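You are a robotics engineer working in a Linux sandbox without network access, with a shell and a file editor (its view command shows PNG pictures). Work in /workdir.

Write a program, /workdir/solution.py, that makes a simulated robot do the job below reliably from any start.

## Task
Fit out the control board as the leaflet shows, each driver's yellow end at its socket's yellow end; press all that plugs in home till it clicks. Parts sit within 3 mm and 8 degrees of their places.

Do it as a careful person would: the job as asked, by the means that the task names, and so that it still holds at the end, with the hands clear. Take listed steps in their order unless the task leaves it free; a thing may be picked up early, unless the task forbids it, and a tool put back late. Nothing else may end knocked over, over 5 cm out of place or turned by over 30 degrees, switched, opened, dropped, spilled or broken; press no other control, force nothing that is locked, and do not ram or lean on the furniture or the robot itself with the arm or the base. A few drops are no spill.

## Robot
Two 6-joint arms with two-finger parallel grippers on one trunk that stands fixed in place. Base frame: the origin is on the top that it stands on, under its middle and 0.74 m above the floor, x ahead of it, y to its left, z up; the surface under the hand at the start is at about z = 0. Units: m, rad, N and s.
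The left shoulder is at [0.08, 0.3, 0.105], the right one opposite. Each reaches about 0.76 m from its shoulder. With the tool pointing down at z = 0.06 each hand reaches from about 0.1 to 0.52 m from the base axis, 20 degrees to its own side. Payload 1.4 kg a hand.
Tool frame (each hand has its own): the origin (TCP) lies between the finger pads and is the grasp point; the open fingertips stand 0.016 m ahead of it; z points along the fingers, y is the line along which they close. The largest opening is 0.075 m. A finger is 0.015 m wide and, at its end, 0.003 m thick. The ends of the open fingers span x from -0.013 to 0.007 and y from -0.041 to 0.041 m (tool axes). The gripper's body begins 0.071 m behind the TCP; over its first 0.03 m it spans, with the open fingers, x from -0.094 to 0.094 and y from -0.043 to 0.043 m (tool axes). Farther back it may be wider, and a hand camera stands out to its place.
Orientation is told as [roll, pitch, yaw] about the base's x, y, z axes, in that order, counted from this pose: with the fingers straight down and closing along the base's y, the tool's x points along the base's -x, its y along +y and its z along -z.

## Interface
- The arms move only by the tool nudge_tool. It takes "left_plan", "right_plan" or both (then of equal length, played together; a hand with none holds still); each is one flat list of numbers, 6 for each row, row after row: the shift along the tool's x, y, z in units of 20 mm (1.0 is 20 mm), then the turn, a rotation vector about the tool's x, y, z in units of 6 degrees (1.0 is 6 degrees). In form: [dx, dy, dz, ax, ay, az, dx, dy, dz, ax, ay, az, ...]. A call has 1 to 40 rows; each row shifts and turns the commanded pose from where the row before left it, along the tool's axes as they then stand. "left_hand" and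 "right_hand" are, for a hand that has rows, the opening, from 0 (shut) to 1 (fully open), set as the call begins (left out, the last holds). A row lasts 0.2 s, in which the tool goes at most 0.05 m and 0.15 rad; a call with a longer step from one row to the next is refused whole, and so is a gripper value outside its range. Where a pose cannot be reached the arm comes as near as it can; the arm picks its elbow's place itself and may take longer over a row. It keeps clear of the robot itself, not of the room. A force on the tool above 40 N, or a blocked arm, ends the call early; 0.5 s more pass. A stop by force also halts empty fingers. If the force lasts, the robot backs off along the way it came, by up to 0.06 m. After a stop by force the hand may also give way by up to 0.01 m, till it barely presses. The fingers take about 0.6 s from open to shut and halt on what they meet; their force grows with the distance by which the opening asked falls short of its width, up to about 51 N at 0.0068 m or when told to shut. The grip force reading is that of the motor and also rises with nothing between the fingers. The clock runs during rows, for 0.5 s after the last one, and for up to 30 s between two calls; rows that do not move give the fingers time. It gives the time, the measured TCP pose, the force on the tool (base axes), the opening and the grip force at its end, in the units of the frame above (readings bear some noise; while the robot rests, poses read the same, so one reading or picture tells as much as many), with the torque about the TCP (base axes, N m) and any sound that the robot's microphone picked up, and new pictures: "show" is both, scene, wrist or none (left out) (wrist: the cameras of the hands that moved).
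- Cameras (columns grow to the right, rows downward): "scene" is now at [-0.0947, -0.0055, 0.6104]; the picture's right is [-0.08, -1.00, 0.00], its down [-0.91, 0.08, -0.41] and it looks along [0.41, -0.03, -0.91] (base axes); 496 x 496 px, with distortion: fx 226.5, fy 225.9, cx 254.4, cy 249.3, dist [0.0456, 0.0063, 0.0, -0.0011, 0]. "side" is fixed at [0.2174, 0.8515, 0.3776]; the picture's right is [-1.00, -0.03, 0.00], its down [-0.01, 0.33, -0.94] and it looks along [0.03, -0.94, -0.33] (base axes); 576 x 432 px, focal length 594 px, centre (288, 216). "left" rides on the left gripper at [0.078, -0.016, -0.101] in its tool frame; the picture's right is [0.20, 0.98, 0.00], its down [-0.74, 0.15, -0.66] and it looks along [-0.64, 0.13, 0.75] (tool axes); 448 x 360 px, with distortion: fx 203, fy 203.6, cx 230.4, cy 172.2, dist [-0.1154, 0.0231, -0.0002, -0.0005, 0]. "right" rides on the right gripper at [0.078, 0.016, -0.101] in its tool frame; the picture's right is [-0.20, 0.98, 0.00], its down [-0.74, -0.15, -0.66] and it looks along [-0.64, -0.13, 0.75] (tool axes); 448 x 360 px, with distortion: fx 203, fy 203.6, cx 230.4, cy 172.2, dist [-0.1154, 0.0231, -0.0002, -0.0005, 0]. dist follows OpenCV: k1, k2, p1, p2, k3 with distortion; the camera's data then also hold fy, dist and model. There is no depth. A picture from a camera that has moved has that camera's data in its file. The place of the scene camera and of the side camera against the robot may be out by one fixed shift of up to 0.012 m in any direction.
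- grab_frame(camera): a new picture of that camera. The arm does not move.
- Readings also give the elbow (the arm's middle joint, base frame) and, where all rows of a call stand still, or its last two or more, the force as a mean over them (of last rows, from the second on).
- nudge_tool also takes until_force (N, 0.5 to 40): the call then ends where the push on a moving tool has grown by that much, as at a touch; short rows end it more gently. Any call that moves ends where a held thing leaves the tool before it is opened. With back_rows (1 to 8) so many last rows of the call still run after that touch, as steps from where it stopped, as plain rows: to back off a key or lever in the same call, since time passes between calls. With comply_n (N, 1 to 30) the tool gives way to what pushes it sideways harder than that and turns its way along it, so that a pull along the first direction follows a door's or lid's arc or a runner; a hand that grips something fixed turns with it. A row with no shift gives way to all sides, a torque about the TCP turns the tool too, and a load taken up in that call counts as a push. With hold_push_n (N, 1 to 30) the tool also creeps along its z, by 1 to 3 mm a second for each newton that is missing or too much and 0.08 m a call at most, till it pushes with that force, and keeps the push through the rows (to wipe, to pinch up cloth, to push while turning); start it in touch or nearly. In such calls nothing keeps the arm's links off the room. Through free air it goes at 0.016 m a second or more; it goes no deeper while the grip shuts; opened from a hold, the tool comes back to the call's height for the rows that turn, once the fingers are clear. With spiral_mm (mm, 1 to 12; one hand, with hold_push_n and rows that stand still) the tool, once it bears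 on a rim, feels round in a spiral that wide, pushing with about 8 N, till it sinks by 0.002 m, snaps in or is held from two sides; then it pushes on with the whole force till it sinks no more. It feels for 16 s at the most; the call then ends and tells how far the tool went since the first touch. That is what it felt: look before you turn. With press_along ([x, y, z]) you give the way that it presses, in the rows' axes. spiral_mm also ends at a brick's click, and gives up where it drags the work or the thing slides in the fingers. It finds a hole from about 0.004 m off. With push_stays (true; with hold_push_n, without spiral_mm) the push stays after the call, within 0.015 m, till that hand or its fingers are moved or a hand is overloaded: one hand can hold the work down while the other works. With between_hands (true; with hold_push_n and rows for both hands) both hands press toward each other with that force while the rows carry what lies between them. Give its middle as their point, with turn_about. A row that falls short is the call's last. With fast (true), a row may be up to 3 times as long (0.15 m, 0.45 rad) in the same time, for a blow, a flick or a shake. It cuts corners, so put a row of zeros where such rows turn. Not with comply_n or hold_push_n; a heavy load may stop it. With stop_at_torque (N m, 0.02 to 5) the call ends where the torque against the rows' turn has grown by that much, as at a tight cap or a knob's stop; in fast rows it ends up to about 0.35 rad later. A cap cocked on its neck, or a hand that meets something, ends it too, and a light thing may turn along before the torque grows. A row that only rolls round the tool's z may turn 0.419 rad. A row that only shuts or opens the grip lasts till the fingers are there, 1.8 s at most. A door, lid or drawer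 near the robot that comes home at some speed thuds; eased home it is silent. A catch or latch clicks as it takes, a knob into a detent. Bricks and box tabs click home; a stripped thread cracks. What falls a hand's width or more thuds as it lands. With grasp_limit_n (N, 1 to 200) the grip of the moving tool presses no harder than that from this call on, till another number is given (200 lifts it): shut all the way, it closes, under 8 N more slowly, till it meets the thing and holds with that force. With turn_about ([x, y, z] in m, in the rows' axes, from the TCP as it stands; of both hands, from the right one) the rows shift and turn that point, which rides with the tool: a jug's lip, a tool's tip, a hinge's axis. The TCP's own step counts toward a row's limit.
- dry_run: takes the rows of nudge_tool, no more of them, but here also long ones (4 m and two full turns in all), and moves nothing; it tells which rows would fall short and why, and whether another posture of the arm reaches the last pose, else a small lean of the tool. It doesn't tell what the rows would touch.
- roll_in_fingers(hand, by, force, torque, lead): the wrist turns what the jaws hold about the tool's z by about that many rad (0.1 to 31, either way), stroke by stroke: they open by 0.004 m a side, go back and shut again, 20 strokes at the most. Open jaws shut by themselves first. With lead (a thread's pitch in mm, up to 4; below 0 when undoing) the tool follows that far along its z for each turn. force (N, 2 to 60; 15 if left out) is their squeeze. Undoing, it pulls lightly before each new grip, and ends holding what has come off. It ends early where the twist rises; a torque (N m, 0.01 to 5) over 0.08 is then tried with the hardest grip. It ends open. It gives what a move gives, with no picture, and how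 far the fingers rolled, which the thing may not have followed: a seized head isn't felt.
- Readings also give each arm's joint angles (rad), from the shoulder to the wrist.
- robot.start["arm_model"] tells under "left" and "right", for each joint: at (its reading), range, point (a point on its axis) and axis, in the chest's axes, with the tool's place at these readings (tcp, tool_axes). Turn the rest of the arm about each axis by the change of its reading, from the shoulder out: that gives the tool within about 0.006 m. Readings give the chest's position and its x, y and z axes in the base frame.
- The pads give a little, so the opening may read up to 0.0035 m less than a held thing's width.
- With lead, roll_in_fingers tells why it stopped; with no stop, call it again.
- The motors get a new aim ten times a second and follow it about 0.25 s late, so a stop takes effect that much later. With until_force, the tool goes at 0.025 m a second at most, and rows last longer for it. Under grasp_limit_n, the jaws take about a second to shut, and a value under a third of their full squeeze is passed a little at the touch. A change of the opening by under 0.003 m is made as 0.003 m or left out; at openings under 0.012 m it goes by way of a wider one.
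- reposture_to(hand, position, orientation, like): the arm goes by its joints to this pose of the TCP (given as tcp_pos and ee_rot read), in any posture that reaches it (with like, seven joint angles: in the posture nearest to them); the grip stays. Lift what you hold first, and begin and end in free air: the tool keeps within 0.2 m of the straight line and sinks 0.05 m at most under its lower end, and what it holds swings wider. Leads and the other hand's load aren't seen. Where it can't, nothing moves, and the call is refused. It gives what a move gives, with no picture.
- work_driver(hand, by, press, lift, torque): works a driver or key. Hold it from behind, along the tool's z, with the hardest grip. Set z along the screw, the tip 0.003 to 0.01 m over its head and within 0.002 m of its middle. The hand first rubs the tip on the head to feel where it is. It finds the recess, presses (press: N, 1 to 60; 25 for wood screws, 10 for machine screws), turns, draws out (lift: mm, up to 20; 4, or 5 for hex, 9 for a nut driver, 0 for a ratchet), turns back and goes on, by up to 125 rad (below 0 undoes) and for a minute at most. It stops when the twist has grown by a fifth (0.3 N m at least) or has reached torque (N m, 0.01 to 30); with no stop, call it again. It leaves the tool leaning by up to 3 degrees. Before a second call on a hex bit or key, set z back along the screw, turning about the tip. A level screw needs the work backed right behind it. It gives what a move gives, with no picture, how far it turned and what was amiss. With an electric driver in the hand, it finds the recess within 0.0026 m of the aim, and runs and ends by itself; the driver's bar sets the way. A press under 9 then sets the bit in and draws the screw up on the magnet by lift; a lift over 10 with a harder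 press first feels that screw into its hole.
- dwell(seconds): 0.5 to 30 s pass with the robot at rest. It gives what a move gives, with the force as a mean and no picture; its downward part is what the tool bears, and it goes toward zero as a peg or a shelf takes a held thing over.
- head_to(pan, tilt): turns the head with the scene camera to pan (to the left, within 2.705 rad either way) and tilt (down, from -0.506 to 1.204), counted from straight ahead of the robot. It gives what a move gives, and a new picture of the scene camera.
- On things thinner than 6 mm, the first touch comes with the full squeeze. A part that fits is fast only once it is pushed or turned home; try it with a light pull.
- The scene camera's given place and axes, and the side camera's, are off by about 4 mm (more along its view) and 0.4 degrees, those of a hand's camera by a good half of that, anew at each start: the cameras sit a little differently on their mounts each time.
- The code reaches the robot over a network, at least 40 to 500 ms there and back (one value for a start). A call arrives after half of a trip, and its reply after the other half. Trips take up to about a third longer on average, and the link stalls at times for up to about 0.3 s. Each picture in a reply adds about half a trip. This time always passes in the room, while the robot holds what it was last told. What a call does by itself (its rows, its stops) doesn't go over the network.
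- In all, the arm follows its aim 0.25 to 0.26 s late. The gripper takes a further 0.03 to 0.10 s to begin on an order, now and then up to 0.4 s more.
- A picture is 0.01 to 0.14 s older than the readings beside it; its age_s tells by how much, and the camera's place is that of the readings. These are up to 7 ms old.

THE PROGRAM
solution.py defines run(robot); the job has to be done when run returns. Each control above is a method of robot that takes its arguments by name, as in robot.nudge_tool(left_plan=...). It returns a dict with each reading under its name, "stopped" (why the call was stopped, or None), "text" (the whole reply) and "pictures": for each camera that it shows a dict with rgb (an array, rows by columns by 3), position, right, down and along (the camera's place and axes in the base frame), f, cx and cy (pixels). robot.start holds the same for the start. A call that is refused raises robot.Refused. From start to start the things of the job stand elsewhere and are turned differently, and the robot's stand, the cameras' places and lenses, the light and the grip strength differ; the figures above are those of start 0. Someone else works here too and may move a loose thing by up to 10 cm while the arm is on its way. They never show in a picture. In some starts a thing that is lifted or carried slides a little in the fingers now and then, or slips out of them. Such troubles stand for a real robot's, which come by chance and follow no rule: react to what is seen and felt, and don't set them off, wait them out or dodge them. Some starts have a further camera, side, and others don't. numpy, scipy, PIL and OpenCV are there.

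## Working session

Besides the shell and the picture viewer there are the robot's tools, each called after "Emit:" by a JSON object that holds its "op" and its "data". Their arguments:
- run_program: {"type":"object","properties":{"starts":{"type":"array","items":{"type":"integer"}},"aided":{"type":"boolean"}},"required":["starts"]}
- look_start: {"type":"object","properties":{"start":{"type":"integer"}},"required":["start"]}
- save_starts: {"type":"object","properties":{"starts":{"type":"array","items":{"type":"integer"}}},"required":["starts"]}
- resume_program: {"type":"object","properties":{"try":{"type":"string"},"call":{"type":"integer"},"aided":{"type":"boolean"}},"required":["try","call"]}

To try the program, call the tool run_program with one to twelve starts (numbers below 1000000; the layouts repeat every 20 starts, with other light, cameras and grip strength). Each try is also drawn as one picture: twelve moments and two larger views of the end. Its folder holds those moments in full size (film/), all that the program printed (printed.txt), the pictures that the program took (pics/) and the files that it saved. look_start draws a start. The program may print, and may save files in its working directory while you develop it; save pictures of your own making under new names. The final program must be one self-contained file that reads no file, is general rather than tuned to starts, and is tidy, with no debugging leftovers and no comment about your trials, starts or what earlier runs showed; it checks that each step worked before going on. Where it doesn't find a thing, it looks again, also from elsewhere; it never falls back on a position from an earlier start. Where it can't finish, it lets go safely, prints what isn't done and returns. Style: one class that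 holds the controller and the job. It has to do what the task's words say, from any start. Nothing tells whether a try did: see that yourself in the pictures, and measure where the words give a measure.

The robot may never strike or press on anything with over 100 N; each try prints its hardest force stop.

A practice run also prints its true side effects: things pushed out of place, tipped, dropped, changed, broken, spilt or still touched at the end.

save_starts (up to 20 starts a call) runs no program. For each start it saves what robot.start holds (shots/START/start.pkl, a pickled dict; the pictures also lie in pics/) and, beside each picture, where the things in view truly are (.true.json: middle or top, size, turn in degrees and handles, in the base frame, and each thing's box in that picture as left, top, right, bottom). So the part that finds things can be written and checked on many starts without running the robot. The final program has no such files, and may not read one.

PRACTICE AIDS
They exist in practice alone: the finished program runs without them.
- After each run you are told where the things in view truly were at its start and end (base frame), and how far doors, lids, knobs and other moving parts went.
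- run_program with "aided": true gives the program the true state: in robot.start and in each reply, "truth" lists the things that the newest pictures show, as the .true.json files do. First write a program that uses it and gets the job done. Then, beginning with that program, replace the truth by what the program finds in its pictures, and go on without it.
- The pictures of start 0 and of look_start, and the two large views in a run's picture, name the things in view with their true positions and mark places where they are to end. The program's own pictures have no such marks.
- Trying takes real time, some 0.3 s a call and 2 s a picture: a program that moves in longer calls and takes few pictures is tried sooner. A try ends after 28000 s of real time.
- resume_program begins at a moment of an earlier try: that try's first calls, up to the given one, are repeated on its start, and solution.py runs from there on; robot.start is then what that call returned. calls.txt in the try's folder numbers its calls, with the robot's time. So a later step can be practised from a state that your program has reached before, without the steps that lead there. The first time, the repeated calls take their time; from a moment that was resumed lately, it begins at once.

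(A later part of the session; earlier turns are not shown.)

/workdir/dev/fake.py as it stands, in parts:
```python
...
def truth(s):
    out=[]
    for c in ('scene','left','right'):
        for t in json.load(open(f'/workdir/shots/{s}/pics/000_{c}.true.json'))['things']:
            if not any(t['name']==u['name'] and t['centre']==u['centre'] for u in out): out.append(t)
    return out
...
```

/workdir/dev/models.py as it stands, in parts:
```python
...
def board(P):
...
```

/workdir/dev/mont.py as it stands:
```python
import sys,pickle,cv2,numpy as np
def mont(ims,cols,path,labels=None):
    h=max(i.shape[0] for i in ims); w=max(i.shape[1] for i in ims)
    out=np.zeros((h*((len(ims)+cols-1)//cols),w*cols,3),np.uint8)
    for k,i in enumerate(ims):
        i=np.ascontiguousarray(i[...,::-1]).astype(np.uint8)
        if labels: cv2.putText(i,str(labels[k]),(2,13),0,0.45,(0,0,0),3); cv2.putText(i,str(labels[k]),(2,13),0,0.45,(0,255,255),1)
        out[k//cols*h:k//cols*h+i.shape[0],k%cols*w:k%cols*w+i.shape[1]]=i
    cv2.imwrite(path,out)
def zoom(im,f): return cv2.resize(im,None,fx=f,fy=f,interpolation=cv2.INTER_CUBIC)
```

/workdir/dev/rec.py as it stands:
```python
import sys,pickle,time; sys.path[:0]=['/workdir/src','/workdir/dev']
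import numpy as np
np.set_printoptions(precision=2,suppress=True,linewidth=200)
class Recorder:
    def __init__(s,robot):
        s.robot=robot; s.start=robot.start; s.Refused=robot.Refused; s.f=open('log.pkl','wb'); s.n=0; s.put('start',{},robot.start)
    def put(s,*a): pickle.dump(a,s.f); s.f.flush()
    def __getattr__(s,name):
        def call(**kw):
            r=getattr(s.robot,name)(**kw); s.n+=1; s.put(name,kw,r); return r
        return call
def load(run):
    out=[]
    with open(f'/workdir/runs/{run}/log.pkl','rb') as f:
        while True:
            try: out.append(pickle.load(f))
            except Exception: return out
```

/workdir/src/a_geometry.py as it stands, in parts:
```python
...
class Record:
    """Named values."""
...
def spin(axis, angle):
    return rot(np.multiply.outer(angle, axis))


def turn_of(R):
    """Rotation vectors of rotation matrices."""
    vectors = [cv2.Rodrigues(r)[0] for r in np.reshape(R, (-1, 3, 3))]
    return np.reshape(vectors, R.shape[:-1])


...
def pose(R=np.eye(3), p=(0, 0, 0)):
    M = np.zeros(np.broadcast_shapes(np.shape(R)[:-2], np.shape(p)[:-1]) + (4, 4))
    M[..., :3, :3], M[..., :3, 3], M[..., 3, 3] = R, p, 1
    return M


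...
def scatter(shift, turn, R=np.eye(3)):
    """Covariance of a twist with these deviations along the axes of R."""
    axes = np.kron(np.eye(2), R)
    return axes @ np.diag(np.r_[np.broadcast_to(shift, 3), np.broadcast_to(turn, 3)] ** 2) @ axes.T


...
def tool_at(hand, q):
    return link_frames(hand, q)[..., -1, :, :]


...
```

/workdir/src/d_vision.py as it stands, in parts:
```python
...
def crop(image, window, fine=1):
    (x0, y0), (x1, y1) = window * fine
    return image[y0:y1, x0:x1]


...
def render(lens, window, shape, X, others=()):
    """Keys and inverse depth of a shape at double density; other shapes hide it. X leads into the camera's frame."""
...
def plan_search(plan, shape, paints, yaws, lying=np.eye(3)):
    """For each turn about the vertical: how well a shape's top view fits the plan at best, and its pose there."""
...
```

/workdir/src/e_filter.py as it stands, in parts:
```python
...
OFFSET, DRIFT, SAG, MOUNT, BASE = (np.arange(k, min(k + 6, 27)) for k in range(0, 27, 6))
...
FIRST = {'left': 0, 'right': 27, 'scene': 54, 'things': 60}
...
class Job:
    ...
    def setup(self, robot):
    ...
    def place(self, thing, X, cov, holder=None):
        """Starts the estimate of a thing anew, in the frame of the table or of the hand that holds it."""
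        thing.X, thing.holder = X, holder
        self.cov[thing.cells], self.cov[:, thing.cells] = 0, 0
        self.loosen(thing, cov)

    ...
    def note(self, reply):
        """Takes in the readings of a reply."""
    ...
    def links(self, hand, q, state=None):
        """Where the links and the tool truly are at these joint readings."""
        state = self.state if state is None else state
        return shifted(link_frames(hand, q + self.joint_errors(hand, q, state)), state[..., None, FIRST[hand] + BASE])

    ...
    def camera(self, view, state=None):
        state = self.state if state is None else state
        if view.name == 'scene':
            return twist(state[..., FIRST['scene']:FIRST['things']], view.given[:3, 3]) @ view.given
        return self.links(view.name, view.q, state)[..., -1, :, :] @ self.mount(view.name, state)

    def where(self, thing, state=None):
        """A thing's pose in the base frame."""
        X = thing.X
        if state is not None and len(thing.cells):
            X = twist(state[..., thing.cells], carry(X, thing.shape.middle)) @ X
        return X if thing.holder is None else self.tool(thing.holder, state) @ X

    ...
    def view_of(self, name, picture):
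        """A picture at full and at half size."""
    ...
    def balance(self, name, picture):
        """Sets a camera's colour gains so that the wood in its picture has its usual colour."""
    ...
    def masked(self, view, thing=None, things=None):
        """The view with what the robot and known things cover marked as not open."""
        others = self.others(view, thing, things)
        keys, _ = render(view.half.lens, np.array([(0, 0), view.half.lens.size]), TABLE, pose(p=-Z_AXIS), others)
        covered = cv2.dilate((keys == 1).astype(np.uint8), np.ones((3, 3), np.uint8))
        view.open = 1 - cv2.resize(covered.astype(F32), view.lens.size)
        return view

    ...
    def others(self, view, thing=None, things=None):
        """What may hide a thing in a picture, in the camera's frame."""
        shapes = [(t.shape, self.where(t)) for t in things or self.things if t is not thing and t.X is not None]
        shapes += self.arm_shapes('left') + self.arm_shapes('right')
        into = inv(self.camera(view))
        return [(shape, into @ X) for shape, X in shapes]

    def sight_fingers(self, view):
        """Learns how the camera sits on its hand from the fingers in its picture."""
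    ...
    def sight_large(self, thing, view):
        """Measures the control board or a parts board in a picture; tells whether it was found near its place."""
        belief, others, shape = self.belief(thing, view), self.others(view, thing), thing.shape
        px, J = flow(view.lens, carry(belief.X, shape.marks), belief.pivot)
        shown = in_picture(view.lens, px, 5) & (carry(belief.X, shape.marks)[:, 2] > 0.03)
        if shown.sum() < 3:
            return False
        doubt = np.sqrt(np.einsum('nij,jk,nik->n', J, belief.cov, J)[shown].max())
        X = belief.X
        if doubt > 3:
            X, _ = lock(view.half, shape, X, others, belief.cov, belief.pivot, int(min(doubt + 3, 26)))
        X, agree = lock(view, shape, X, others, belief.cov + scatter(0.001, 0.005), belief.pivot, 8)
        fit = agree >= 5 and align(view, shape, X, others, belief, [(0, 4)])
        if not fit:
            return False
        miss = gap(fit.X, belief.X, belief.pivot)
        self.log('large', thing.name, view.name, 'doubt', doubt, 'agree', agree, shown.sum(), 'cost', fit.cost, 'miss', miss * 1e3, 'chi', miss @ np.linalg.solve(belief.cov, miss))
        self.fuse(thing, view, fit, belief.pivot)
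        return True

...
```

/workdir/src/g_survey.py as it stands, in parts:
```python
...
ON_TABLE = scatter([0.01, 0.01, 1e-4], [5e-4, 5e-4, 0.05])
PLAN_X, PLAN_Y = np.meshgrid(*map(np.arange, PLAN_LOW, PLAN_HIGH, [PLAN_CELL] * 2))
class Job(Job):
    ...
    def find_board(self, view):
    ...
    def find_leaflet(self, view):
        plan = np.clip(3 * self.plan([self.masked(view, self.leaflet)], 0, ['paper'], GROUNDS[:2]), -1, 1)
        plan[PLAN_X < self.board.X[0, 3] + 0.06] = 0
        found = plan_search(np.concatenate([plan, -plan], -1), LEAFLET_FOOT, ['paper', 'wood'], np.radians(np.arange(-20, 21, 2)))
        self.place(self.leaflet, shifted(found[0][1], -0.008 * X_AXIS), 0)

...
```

```bash
cd /workdir; cut -c1-150 runs/009_start18/notes.txt; echo; cut -c1-150 runs/009_start16/notes.txt; cat > dev/t4.py <<'E'
from rec import *
from mont import *
L=load('009_start18'); ims=[];lab=[]
for k,(n,kw,r) in enumerate(L):
    b=[t['centre'] for t in r.get('truth',[]) if t['name']=='control board']
    if b: print(k,r.get('time_s'),b,r.get('left_tcp_pos'))
    if k>20: break
L=load('009_start16')
for k,(n,kw,r) in enumerate(L):
    for c,p in r.get('pictures',{}).items():
        if k: ims.append(cv2.resize(p['rgb'],(336,270),interpolation=cv2.INTER_AREA)); lab.append(k)
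mont(ims,5,'v/a.png',lab)
E
python3 dev/t4.py
```

```text
large control board scene doubt 7.12 agree 33 37 cost 0.89 miss [ -2.81  -0.41 -26.1    7.97  24.96  27.  ] chi 8.49
large control board left doubt 40.02 agree 23 30 cost 0.56 miss [ -6.16  -1.68  -7.84   7.96  32.05 -63.66] chi 3.59
large control board left doubt 7.99 agree 27 37 cost 0.67 miss [ 6.88 -1.03  6.83 -6.05 18.33 19.29] chi 4.22
large control board left doubt 7.03 agree 19 26 cost 0.54 miss [ 0.41 -2.5   1.96  1.79  3.94  1.37] chi 1.37
large control board left doubt 4.95 agree 17 23 cost 0.61 miss [-1.31 -0.16 -1.08 -0.02 -3.86 -0.69] chi 1.21
large control board right doubt 45.91 agree 25 33 cost 0.89 miss [ -4.36   0.44   4.23   1.19  15.86 -28.27] chi 1.58
large control board right doubt 4.29 agree 23 37 cost 0.96 miss [-1.89 -1.08  1.2   2.07 -3.36 -0.44] chi 0.52
large control board right doubt 3.11 agree 15 37 cost 0.99 miss [2.72 3.09 3.41 1.94 1.4  0.61] chi 1.83
large control board right doubt 1.6 agree 6 37 cost 0.9 miss [-1.24 -0.94 -0.07  2.29 -2.14  0.13] chi 1.03
large control board right doubt 2.27 agree 19 37 cost 1.03 miss [-0.97  1.68  0.79 -1.84 -2.91  2.28] chi 1.36

large control board scene doubt 5.48 agree 33 37 cost 0.94 miss [ 0.11 -1.38 -9.75  3.24 -0.56 -1.25] chi 1.34
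large control board left doubt 34.78 agree 20 28 cost 0.68 miss [ -5.38  -1.39 -10.47  29.35 -50.96   8.43] chi 1.55
large control board left doubt 5.87 agree 28 30 cost 0.65 miss [3.39 0.11 1.64 1.34 9.04 1.22] chi 2.5
large control board left doubt 5.54 agree 14 13 cost 0.69 miss [ 1.74  3.21  3.9   0.61  4.15 -1.06] chi 3.23
large control board left doubt 2.56 agree 10 37 cost 0.71 miss [-2.42 -2.15 -0.19  3.54 -1.86  1.35] chi 1.7
large control board left doubt 2.92 agree 26 32 cost 0.93 miss [ 2.81 -2.81  2.24  1.8   8.7  11.5 ] chi 9.4
large control board left doubt 4.68 agree 23 31 cost 0.63 miss [ 2.42 -0.43 -3.11  9.87  1.8   1.77] chi 5.44
large control board left doubt 4.85 agree 22 25 cost 0.57 miss [-0.17  1.16  0.7  -6.63 -2.93 -1.57] chi 3.52
large control board right doubt 34.9 agree 28 34 cost 0.73 miss [ 4.92  6.38 -4.5  27.02 -2.21  0.54] chi 3.11
large control board right doubt 6.77 agree 8 8 cost 0.7 miss [  0.77  -1.46   4.8    0.24 -10.08  -0.83] chi 2.28
large control board right doubt 4.46 agree 8 37 cost 1.01 miss [-5.14 -2.94  0.44  7.05 -1.38  1.15] chi 2.03
large control board right doubt 8.15 agree 25 30 cost 0.82 miss [ 2.98  0.71 -0.78  2.82  3.53  6.39] chi 4.01
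large control board right doubt 6.58 agree 22 27 cost 0.77 miss [-2.22  1.25  0.52 -2.51 -1.75 -2.28] chi 1.62
0 0.0 [[0.427, 0.086, 0.03]] [0.3985, 0.2964, 0.1122]
1 3.8 [[0.427, 0.086, 0.03]] [0.2657, 0.3766, 0.2136]
2 5.5 [[0.427, 0.086, 0.03]] [0.2655, 0.3767, 0.2136]
3 None [[0.427, 0.086, 0.03]] None
4 8.3 [[0.427, 0.086, 0.03]] [0.4437, 0.1386, 0.1625]
5 9.1 [[0.427, 0.086, 0.03]] [0.4437, 0.1384, 0.1627]
6 11.5 [[0.427, 0.086, 0.03]] [0.2452, 0.2307, 0.1367]
7 12.3 [[0.427, 0.086, 0.03]] [0.2442, 0.2307, 0.1363]
8 15.1 [[0.427, 0.086, 0.03]] [0.383, 0.3023, 0.1368]
9 15.8 [[0.427, 0.086, 0.03]] [0.3833, 0.3028, 0.1368]
10 17.9 [[0.427, 0.086, 0.03]] [0.3725, 0.4829, 0.1418]
11 18.7 [[0.427, 0.086, 0.03]] [0.3725, 0.4827, 0.1418]
12 24.8 [[0.427, 0.086, 0.03]] [0.2561, 0.4424, 0.145]
13 25.6 [[0.427, 0.086, 0.03]] [0.2565, 0.4427, 0.145]
14 30.5 [[0.427, 0.086, 0.03]] [0.4435, 0.4081, 0.116]
15 31.3 [[0.427, 0.086, 0.03]] [0.4443, 0.4086, 0.1167]
16 34.2 [[0.427, 0.086, 0.03]] [0.4564, 0.3403, 0.1252]
17 35.0 [[0.427, 0.086, 0.03]] [0.4562, 0.3405, 0.1249]
18 37.3 [[0.427, 0.086, 0.03]] [0.3718, 0.3367, 0.1286]
19 38.1 [[0.427, 0.086, 0.03]] [0.3716, 0.3368, 0.1283]
20 39.5 [[0.427, 0.086, 0.03]] [0.3665, 0.3388, 0.1271]
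21 40.3 [[0.427, 0.086, 0.03]] [0.3663, 0.3395, 0.1269]
```

View /workdir/v/a.png

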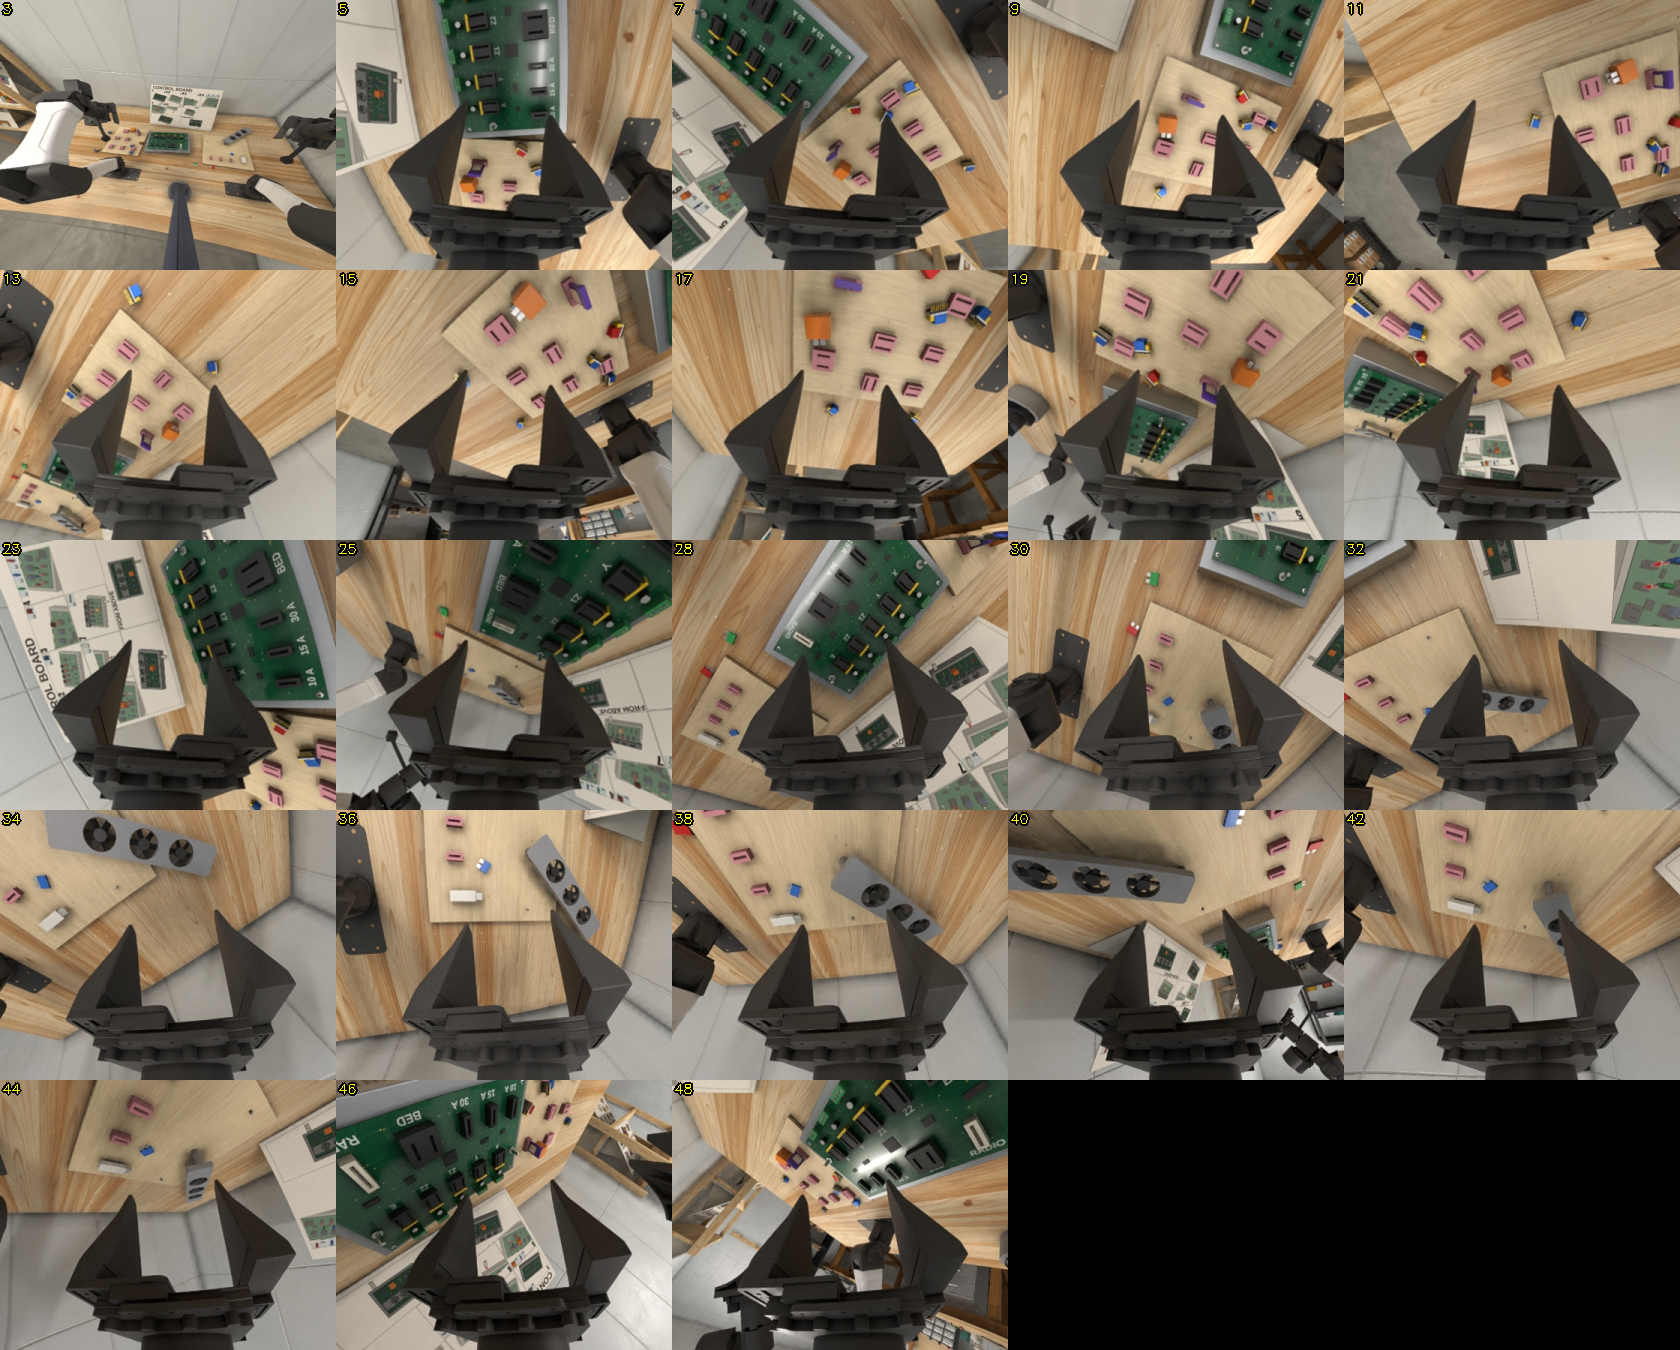

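```bash
cd /workdir; cat > dev/t4.py <<'E'
from rec import *
from mont import *
L=load('009_start18'); last=None
for k,(n,kw,r) in enumerate(L):
    b=[t['centre'] for t in r.get('truth',[]) if t['name']=='control board']
    if b!=last or 38<k: print(k,r.get('time_s'),b,r.get('left_tcp_pos'),r.get('right_tcp_pos'),r.get('stopped'),r.get('right_contact_force'))
    last=b
E
python3 dev/t4.py
```

```text
0 0.0 [[0.427, 0.086, 0.03]] [0.3985, 0.2964, 0.1122] [0.3981, -0.2963, 0.119] None [-0.1, -0.4, 0.1]
39 71.4 [[0.427, 0.086, 0.03]] [0.2638, 0.3736, 0.216] [0.4055, -0.1653, 0.1011] None [3.0, 2.6, 0.7]
40 72.2 [[0.427, 0.086, 0.03]] [0.2638, 0.3735, 0.216] [0.4053, -0.1657, 0.1007] None [1.3, 0.4, 1.1]
41 73.3 [[0.427, 0.086, 0.03]] [0.2638, 0.3735, 0.216] [0.391, -0.2172, 0.1091] None [2.4, 2.1, -0.5]
42 74.1 [[0.427, 0.086, 0.03]] [0.2638, 0.3735, 0.216] [0.391, -0.217, 0.1089] None [0.6, 1.4, 0.0]
43 76.4 [[0.427, 0.086, 0.03]] [0.2638, 0.3735, 0.216] [0.3599, -0.1563, 0.1162] None [-0.6, -0.5, -1.0]
44 77.2 [[0.427, 0.086, 0.03]] [0.2638, 0.3735, 0.216] [0.3598, -0.1562, 0.1163] None [-0.2, 0.2, -0.3]
45 80.7 [[0.363, 0.121, 0.03]] [0.2638, 0.3736, 0.216] [0.4122, 0.0712, 0.1256] None [-3.8, -4.4, -1.6]
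46 81.5 [[0.363, 0.121, 0.03]] [0.2638, 0.3735, 0.216] [0.4121, 0.0714, 0.126] None [-0.1, -1.4, 0.3]
47 85.0 [[0.363, 0.121, 0.03]] [0.2638, 0.3735, 0.2159] [0.4264, 0.1231, 0.1101] None [0.6, -1.1, -1.2]
48 85.8 [[0.363, 0.121, 0.03]] [0.2638, 0.3735, 0.2159] [0.4264, 0.1231, 0.1103] None [0.6, 0.2, 0.5]
49 90.6 [[0.363, 0.121, 0.03]] [0.2638, 0.3735, 0.2159] [0.268, -0.3764, 0.2124] None [1.1, -0.8, 1.2]
```

```bash
cd /workdir; cat >> src/g_survey.py <<'E'

    def find_tray(self, hand, views):
        """Finds a parts board by its pink holders."""
        tray = self.trays[hand]
        plan = self.plan(views, 0.018, ['pink', 'ply'], [PAINT['wood'], PAINT['paper'], PAINT['orange'], PAINT['scarlet']])
        plan[..., 0] = 4 * np.maximum(plan[..., 0] - np.maximum(plan[..., 1], 0), -0.2)
        plan[..., 1] = 0.3 * np.clip(plan[..., 1], -0.3, 0.3)
        plan[SIDE[hand] * (PLAN_Y - self.board.X[1, 3]) < 0] = 0
        self.dbg = plan
        found = plan_search(plan, tray.shape, ['pink', 'ply'], np.radians(np.arange(-120, -59, 2)))
        self.place(tray, found[0][1], ON_TABLE)
E
cat > dev/t5.py <<'E'
from rec import *
from mont import *
from g_survey import *
from fake import truth
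ims=[]
for s in (0,3,7,9,16,18):
    L=load(f'009_start{s}'); st=L[0][2]; j=Job(); j.setup(Record(start=st)); P=st['pictures']; j.log=lambda *a:None
    for n in ('scene',)+HANDS: j.balance(n,P[n])
    v=j.view_of('scene',P['scene']); j.find_board(v); j.find_leaflet(v); V={'left':[],'right':[],'scene':[]}
    for n,kw,r in L[1:]:
        if 'time_s' in r: j.note(r)
        for c,p in r.get('pictures',{}).items():
            if len(V[c])>=5: continue
            v=j.view_of(c,p); j.sight_large(j.board,v); V[c].append(j.masked(v))
            if len(V[c])==5:
                m=j.view_of(c,dict(p,rgb=np.mean([u.rgb for u in V[c]],0)/j.gains[c])); j.sight_fingers(m)
                j.find_tray(c,V[c]+V['scene']); t=max([t for t in truth(s) if t['name']=='parts board'],key=lambda t:SIDE[c]*t['centre'][1]); X=j.trays[c].X
                print(s,c,(X[:2,3]-t['centre'][:2])*1e3,round(np.degrees(turn_of(X[:3,:3])[2])-t['yaw'],1),j.state[FIRST[c]+MOUNT]*1e3,j.gains[c])
                if s in(0,16,18): ims.append(np.clip(np.stack([j.dbg[...,0]*60+60,j.dbg[...,1]*800+100,0*j.dbg[...,0]],-1),0,255).transpose(1,0,2)[::-1,::-1])
mont(ims,2,'v/a.png')
E
python3 dev/t5.py
```

```text
0 left [-2.  0.] 1.0 [-1.12  2.47  2.34 -2.7   0.38  1.  ] [0.94 0.86 0.8 ]
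0 right [-1.  1.] 0.0 [-4.96 -4.    2.2  -2.15 -1.07  1.9 ] [1.17 1.09 1.01]
3 left [-18.   3.] 0.0 [-2.03  1.87  6.08 -4.23 -1.53 -0.58] [1.02 0.93 0.83]
3 right [-2. 13.] 0.0 [ 0.54  1.17  0.76 -3.62 -2.18  0.55] [1.25 1.14 1.04]
7 left [19. -2.] -2.0 [ 0.88  1.94 -2.36  0.94 -1.3  -0.45] [1.32 1.16 1.05]
7 right [12. -2.] -1.0 [ 0.88  0.35 -0.4  -0.3   0.69  0.24] [1.29 1.15 1.04]
9 left [0. 5.] 1.0 [ 2.78 -1.9  -1.92 -0.6  -0.92 -0.43] [1.27 1.09 0.94]
9 right [-6. -2.] -4.0 [ 2.18  0.73 -4.72  0.84 -1.85  1.34] [1.3  1.17 1.08]
16 left [-10.   1.] 0.0 [ 0.57  0.23  0.72  1.85 -1.51 -1.05] [1.18 1.07 1.  ]
16 right [5. 8.] 1.0 [-0.18  0.55  1.28 -0.44 -0.07  0.39] [1.23 1.13 1.06]
18 left [-2.  4.] 0.0 [ 0.75  1.55 -0.89  1.22 -0.5  -0.8 ] [0.99 0.92 0.88]
18 right [7. 9.] 0.0 [ 2.69 -0.29 -5.04  0.58 -0.35  0.9 ] [1.1  1.02 1.01]
```

View /workdir/v/a.png

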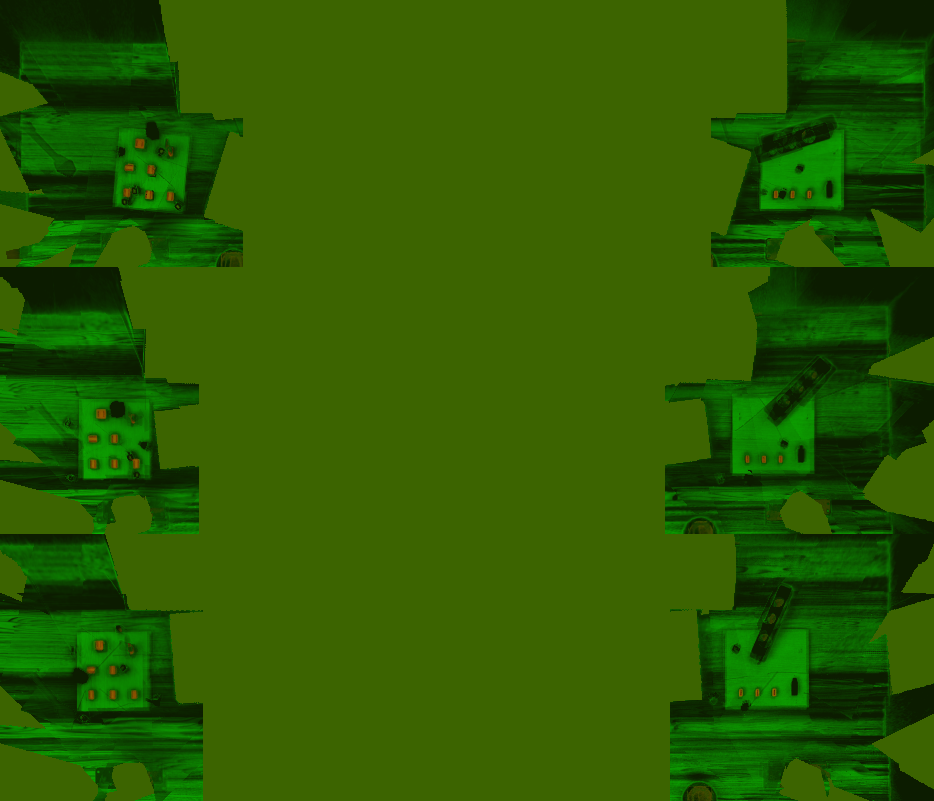

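```bash
cd /workdir; sed -i "s/fit = agree >= 5 and align/fit = agree >= min(5, 1 + len(shape.marks) \/\/ 4) and align/" src/e_filter.py; cat >> dev/mont.py <<'E'
def overlay(j,v,things=None,f=2,window=None,hands=True):
    from d_vision import render,inv,crop
    lens=v.lens; w=np.array([(0,0),lens.size]) if window is None else window
    im=cv2.resize(np.clip(crop(v.rgb,w),0,255).astype(np.uint8),None,fx=f,fy=f,interpolation=cv2.INTER_CUBIC); C=inv(j.camera(v))
    for t in things or j.things:
        if t.X is None or t.name=='leaflet': continue
        k,_=render(lens,w,t.shape,C@j.where(t),j.others(v,t)); k=cv2.resize(k,im.shape[1::-1],interpolation=cv2.INTER_NEAREST)
        e=np.zeros(k.shape,bool); e[1:]|=(k[1:]!=k[:-1])&(k[1:]!=1)&(k[:-1]!=1); e[:,1:]|=(k[:,1:]!=k[:,:-1])&(k[:,1:]!=1)&(k[:,:-1]!=1)
        im[e]=im[e]*.35+np.array((0,255,255))*.65
    return im
E
cat > dev/t5.py <<'E'
from rec import *
from mont import *
from g_survey import *
from fake import truth
ims=[]
for s in map(int,sys.argv[1:]):
    L=load(f'009_start{s}'); st=L[0][2]; j=Job(); j.setup(Record(start=st)); P=st['pictures']
    j.log=lambda *a: print(k,a[1][:5],a[2],'%.1f'%a[4],a[6],a[7],'%.2f'%a[9],a[11].round(1),'%.1f'%a[13]) if a[1][0]=='p' else None
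    for n in ('scene',)+HANDS: j.balance(n,P[n])
    v=j.view_of('scene',P['scene']); j.find_board(v); j.find_leaflet(v); V={'left':[],'right':[],'scene':[]}
    for k,(n,kw,r) in enumerate(L[1:],1):
        if 'time_s' in r: j.note(r)
        for c,p in r.get('pictures',{}).items():
            v=j.view_of(c,p); j.sight_large(j.board,v); V[c].append(j.masked(v))
            if len(V[c])==5:
                m=j.view_of(c,dict(p,rgb=np.mean([u.rgb for u in V[c]],0)/j.gains[c])); j.sight_fingers(m)
                j.find_tray(c,V[c]+V['scene'])
            if len(V[c])>=5:
                ok=j.sight_large(j.trays[c],v)
                if len(V[c])<9: ims.append(overlay(j,v,window=np.array([(0,0),(448,230)]),f=1.3))
    for c in HANDS:
        t=max([t for t in truth(s) if t['name']=='parts board'],key=lambda t:SIDE[c]*t['centre'][1]); X=j.trays[c].X
        print(s,c,(X[:2,3]-t['centre'][:2])*1e3,round(np.degrees(turn_of(X[:3,:3])[2])-t['yaw'],1),j.state[FIRST[c]+MOUNT]*1e3)
mont(ims[:15],3,'v/a.png')
E
python3 dev/t5.py 3 7
```

```text
13 parts left 13.3 8 9 1.01 [-0.5 -2.7 -0.6  1.7  0.3 -1.4] 0.3
15 parts left 3.1 7 9 0.91 [1.8 1.3 0.9 1.  3.7 2.7] 2.5
17 parts left 2.1 7 9 0.91 [-0.1 -0.8 -0.3  0.3 -0.5  0.4] 0.8
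19 parts left 2.6 4 9 1.04 [ 0.1 -0.3  0.1 -1.4  0.7 -1.5] 0.5
21 parts left 1.3 6 8 1.02 [ 0.5 -0.1 -0.3 -0.7  0.3 -0.3] 1.3
44 parts right 19.1 3 7 0.88 [  5.6   1.8   7.9  -5.  -10.7   5.7] 1.1
3 left [-17.75  12.56] 1.6 [-2.03  1.77  6.14 -4.85 -1.95 -1.03]
3 right [ 7.25 13.5 ] -0.4 [ 0.69  1.19  0.89 -3.48 -4.06  0.53]
15 parts left 19.0 7 8 0.74 [ 1.1 -0.3  0.9 -2.3  7.1 -8.4] 0.4
17 parts left 3.0 5 10 0.75 [ 0.1  1.8  0.6 -1.5 -0.3  3.4] 3.2
19 parts left 4.0 5 9 0.73 [ 1.7 -2.3 -1.2  5.6  1.6 -2.4] 3.4
21 parts left 2.0 5 10 0.74 [ 0.  -1.8 -0.6  0.   0.2 -3.1] 5.2
40 parts right 30.8 3 6 0.68 [  2.   -4.1  -9.1  -1.4 -20.1   8.9] 1.3
44 parts right 4.3 3 8 0.79 [ 0.7 -3.8 -1.7  6.8  2.   0.1] 4.9
7 left [ 21.8  -11.76] -3.2 [ 1.03  1.72 -2.18 -0.47 -3.54 -1.22]
7 right [  4.73 -16.02] -4.2 [ 0.96  0.41 -0.1   0.1  -1.34  0.61]
```

View /workdir/v/a.png

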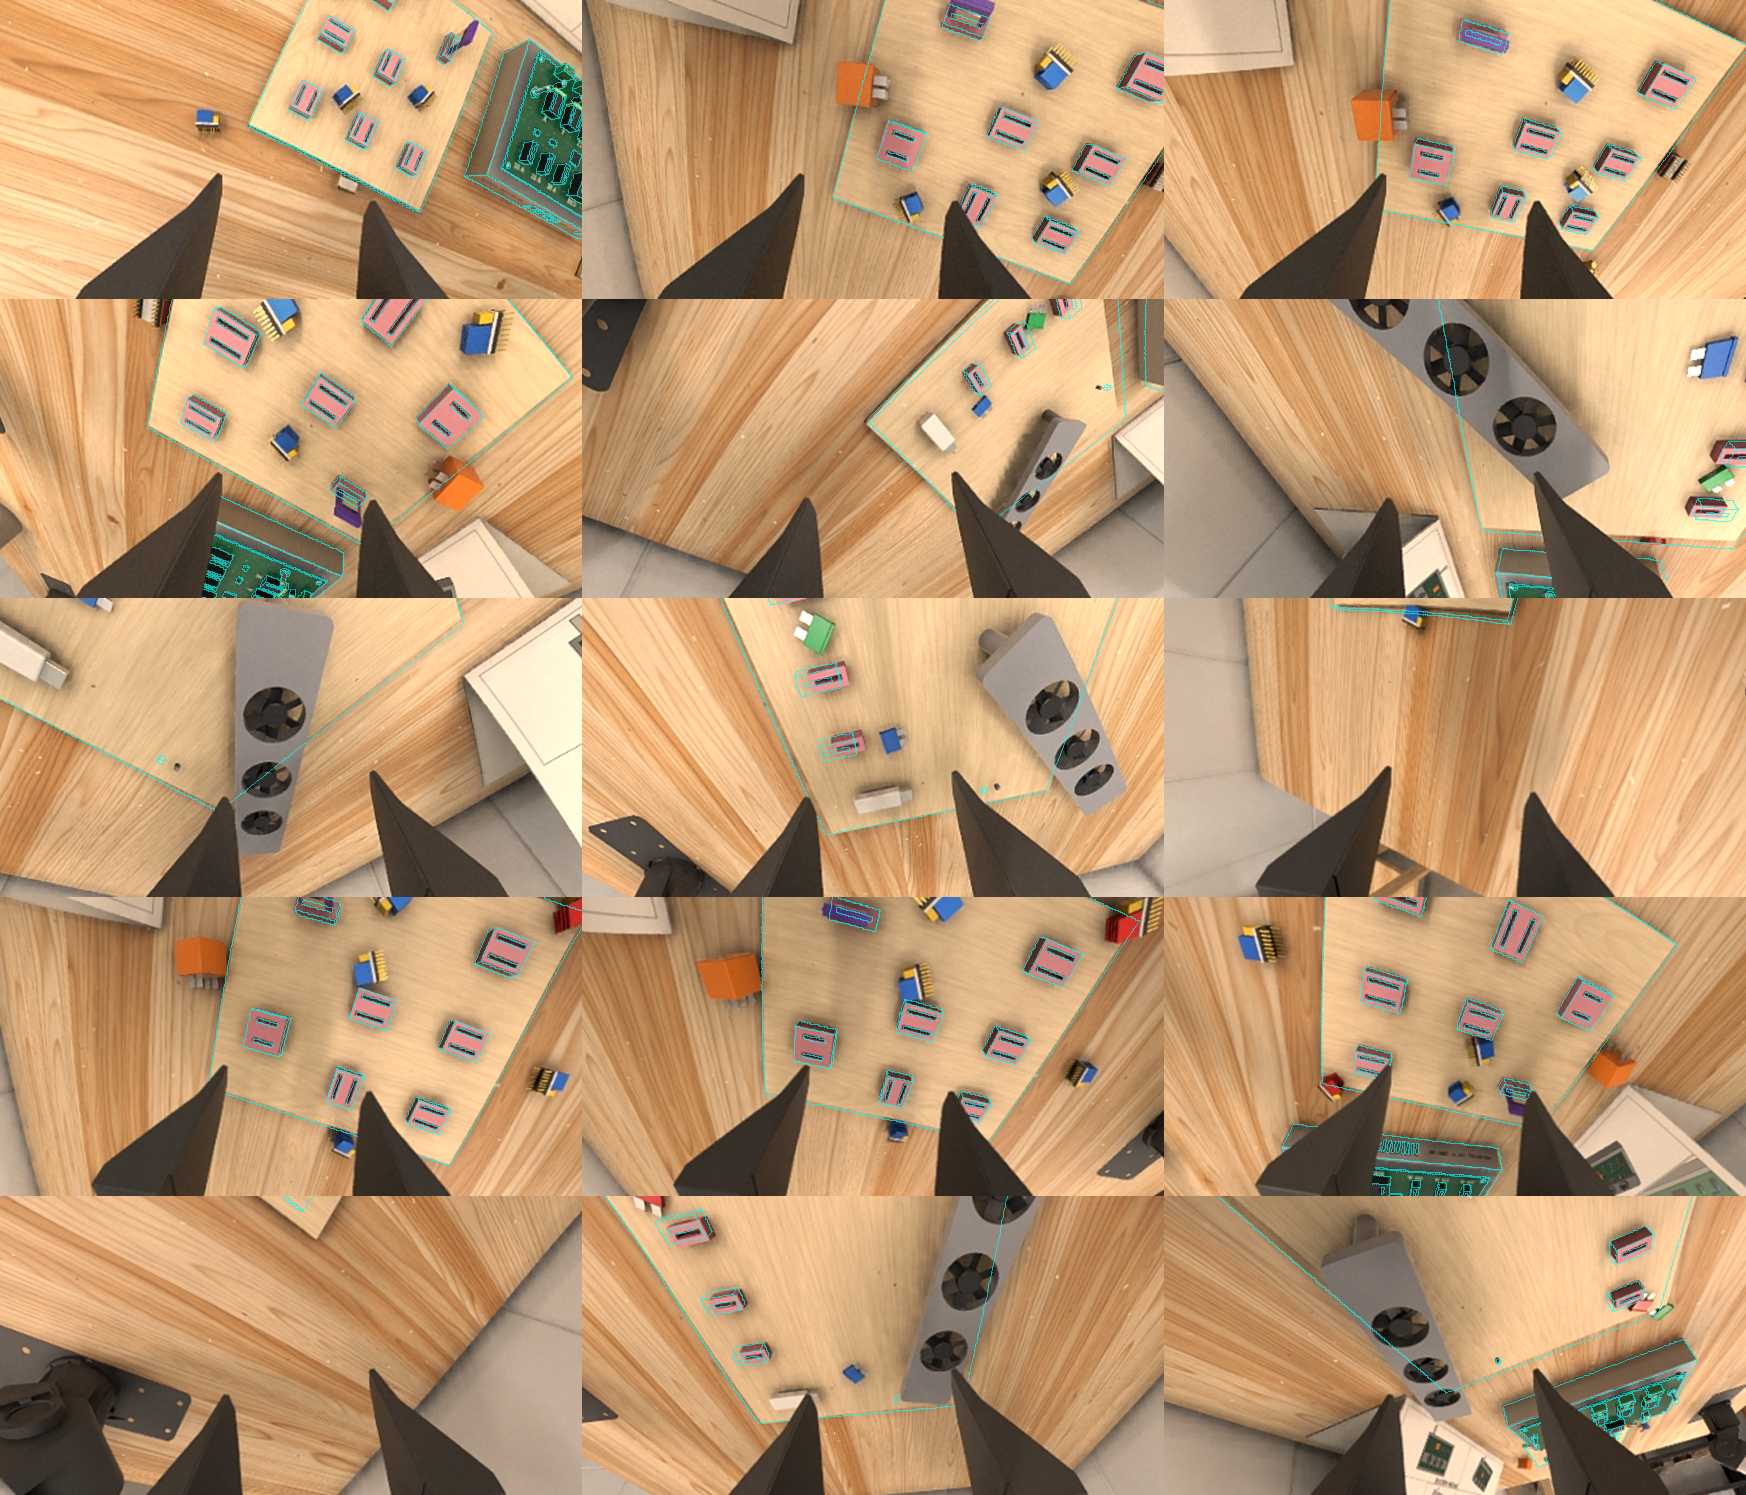

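```bash
cd /workdir; cat > dev/t6.py <<'E'
from rec import *
from mont import *
from g_survey import *
from fake import truth
import e_filter
out=[]
for s in map(int,sys.argv[1:]):
  for known in (0,1):
    L=load(f'009_start{s}'); st=L[0][2]; j=Job(); j.setup(Record(start=st)); P=st['pictures']; chis=[]
    j.log=lambda *a: chis.append(a[13])
    for n in ('scene',)+HANDS: j.balance(n,P[n])
    v=j.view_of('scene',P['scene']); j.find_board(v); j.find_leaflet(v); V={'left':[],'right':[],'scene':[]}
    T=lambda t:pose(spin(Z_AXIS,np.radians(t['yaw'])),[*t['centre'][:2],0]); tb=T([t for t in truth(s) if t['name']=='control board'][0]); C=scatter([3e-4,3e-4,1e-4],[3e-4,3e-4,.005])
    if known: j.place(j.board,tb,C)
    tt={c:T(max([t for t in truth(s) if t['name']=='parts board'],key=lambda t:SIDE[c]*t['centre'][1])) for c in HANDS}
    for k,(n,kw,r) in enumerate(L[1:],1):
        if 'time_s' in r: j.note(r)
        for c,p in r.get('pictures',{}).items():
            v=j.view_of(c,p); j.sight_large(j.board,v); V[c].append(j.masked(v))
            if len(V[c])==5:
                m=j.view_of(c,dict(p,rgb=np.mean([u.rgb for u in V[c]],0)/j.gains[c])); j.sight_fingers(m)
                j.place(j.trays[c],tt[c],C) if known else j.find_tray(c,V[c]+V['scene'])
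            if len(V[c])>=5: ok=j.sight_large(j.trays[c],v)
    sd=np.sqrt(np.diag(j.cov))
    print(s,known,'chi',np.round(chis).astype(int),'board',gap(j.board.X,tb,tb[:3,3])[[0,1,5]]*1e3,sd[j.board.cells][[0,1,5]]*1e3)
    for c in HANDS:
        f=FIRST[c]; q=np.array([-.3*SIDE[c],.4,1.4,1.2,0,0]); print('  ',c[0],np.degrees(j.state[f+OFFSET]).round(1),np.degrees(sd[f+OFFSET]).round(1),(j.state[f+SAG]*1e3).round(1)[1:5],'tcp',((j.links(c,q)[-1]-tool_at(c,q))[:3,3]*1e3).round(),'tray',(gap(j.trays[c].X,tt[c],tt[c][:3,3])[[0,1,5]]*1e3).round(),(sd[j.trays[c].cells][[0,1,5]]*1e3).round())
E
python3 dev/t6.py 0 3 7 9 16
```

```text
0 0 chi [6 0 2 2 5 2 1 1 2 5 5 5 2 2 1 1 5] board [-1.09 -0.7   0.67] [1.01 0.95 3.05]
   l [ 0.1 -0.5  0.  -0.1 -0.7 -2.9] [0.2 0.4 0.6 0.2 0.1 0.2] [ 1.6  2.1  2.1 -0.5] tcp [-3.  1. -4.] tray [-2.  0. -9.] [1. 1. 4.]
   r [0.6 0.3 0.  0.2 2.5 0.1] [0.2 0.5 0.6 0.3 0.2 0.3] [0.4 0.4 3.9 0. ] tcp [-1. -3. -3.] tray [  3.   0. -11.] [1. 2. 7.]
0 1 chi [6 1 2 1 4 2 1 2 2 5 5 5 2 2 6 2 6] board [-0.03 -0.32  0.8 ] [0.27 0.26 1.83]
   l [ 0.2 -0.5  0.  -0.2 -0.6 -2.8] [0.1 0.3 0.5 0.2 0.1 0.2] [ 1.5  2.2  3.3 -0.2] tcp [-2.  2. -4.] tray [-0.  0. -6.] [0. 0. 3.]
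   r [ 0.5  0.8 -0.4  0.4  2.5 -0.1] [0.2 0.4 0.6 0.2 0.2 0.2] [0.1 0.4 3.1 0.3] tcp [-1. -4. -4.] tray [ 0.  0. -5.] [0. 0. 4.]
3 0 chi [ 2  0  4  2 17  0  2  1  4  1  3  1  3  1 10 13  1  8  3] board [-9.41 11.49 31.36] [0.96 1.62 4.22]
   l [2.2 0.6 0.6 2.9 0.2 0. ] [0.3 0.3 0.6 0.2 0.1 0.2] [-0.7  1.2  5.2 -6.2] tcp [-13.  17.  -4.] tray [-18.  13.  28.] [1. 2. 5.]
   r [ 1.8 -2.9  1.9 -3.8 -1.8  0.3] [0.2 0.7 0.8 0.3 0.2 0.3] [3.8 1.3 2.  0.9] tcp [-1. 17. -3.] tray [ 7. 13. -6.] [2. 2. 7.]
3 1 chi [ 2  1  4  3 13  7 11  5 12 10  4] board [-0.11 -0.07  1.98] [0.28 0.27 2.11]
   l [ 0.2  3.6 -0.8  1.6  0.4 -0.3] [0.2 0.4 0.6 0.3 0.1 0.2] [-2.2 -0.3  4.8  3.4] tcp [ -3.   1. -11.] tray [-0.  0.  1.] [0. 0. 3.]
   r [ 0.5 -4.2  2.7 -4.  -1.6  0.6] [0.1 0.6 0.7 0.4 0.2 0.2] [5.  1.7 2.5 0.7] tcp [-1.  8. -2.] tray [0. 0. 0.] [0. 0. 5.]
7 0 chi [ 3  0 10  4  0  3  3  2  5  2 12  9 17  1  5  7  3] board [ 11.9  -11.41 -50.28] [1.12 1.46 3.42]
   l [-2.  -0.5 -0.3 -5.8 -0.5 -0.9] [0.2 0.5 0.6 0.2 0.1 0.2] [0.8 1.1 0.8 2. ] tcp [ 19. -20.   1.] tray [ 22. -12. -55.] [1. 1. 4.]
   r [-2.8  0.7 -0.5  1.  -0.7 -4.1] [0.2 0.5 0.7 0.2 0.1 0.2] [ 0.1  0.7  0.9 -0.6] tcp [  2. -18.  -3.] tray [  5. -16. -74.] [1. 1. 5.]
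7 1 chi [ 3  2 18 16  5  2  2 21  3  2 12  4  5  3] board [ -0.    -0.13 -14.59] [0.28 0.28 2.12]
   l [-1.6 -5.8  4.  -6.2 -0.7 -2.5] [0.1 0.4 0.6 0.2 0.1 0.2] [ 5.2  1.5 -2.1 -2.1] tcp [  2. -12.   2.] tray [ 0. -0. -4.] [0. 0. 4.]
   r [-0.6  1.  -0.4  1.3 -0.5 -4.1] [0.1 0.4 0.6 0.2 0.1 0.2] [-1.1  0.7 -2.3 -1.9] tcp [-3. -6. -2.] tray [ 0.  0. -5.] [0. 0. 3.]
9 0 chi [ 2  0  1  0  0  1  4  1  5  2  1  6 11  3  1  7  5  1  1 11  3] board [ -4.04  -7.03 -28.2 ] [1.04 1.41 3.35]
   l [-0.7 -0.4  0.1  0.1  0.5 -1.6] [0.3 0.5 0.6 0.2 0.1 0.2] [1.5 0.5 2.3 3.5] tcp [-4. -6. -2.] tray [  0.  -5. -18.] [1. 1. 5.]
   r [-0.9  1.7 -0.2  3.3  1.7 -4. ] [0.2 0.5 0.7 0.3 0.1 0.2] [-0.6  0.9  4.8  4.4] tcp [-11. -17.  -7.] tray [ -9.  -6. -13.] [2. 2. 8.]
9 1 chi [ 2  1  1  1  5  1  4  1  2  2  0  6 11 10 12  3  5  2  1 26  5] board [ -0.38  -0.33 -12.61] [0.26 0.26 1.64]
   l [ 0.4 -0.2  0.1  0.   0.6 -1.5] [0.1 0.4 0.6 0.2 0.1 0.2] [0.9 0.4 1.9 1.5] tcp [-1.  0. -2.] tray [ 0.  0. -3.] [0. 0. 3.]
   r [-0.7  3.7 -2.3  3.6  1.6 -4.5] [0.1 0.4 0.6 0.3 0.1 0.2] [-1.8  1.   6.7  5.1] tcp [ -3. -13.  -8.] tray [ 0. -0.  3.] [0. 0. 4.]
16 0 chi [ 1  0  2  2  3  0  2  3  1  0 10  1  4  4  3  3  2  1  5  1] board [-6.15  3.39 20.07] [0.86 1.02 2.98]
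   l [ 0.9  0.1  0.3  1.8 -1.  -1.7] [0.2 0.3 0.5 0.2 0.1 0.2] [-0.7  1.3  4.9  3.8] tcp [-8. 10. -1.] tray [-12.   5.  20.] [1. 1. 4.]
   r [ 1.4 -0.9  0.1 -0.9  1.4  0.3] [0.2 0.5 0.6 0.2 0.1 0.2] [2.1 1.1 0.2 1.8] tcp [-1.  5. -2.] tray [  6.   6. -20.] [1. 2. 6.]
16 1 chi [ 1  1  2  3 24 15  4  1  3  6  5  4 24 30  1  1  2  4  1] board [-0.2  -0.45  5.72] [0.26 0.25 1.67]
   l [ 0.   1.3 -0.6  1.6 -0.9 -1.7] [0.1 0.3 0.5 0.2 0.1 0.2] [-2.   1.4  3.6  7.5] tcp [-1.  3. -2.] tray [-1.  1. -1.] [0. 0. 2.]
   r [ 0.6 -0.9  0.1 -0.8  1.5  0.2] [0.1 0.4 0.6 0.2 0.1 0.2] [2.2 1.2 0.5 1. ] tcp [ 1.  0. -2.] tray [0. 0. 0.] [0. 0. 5.]
```

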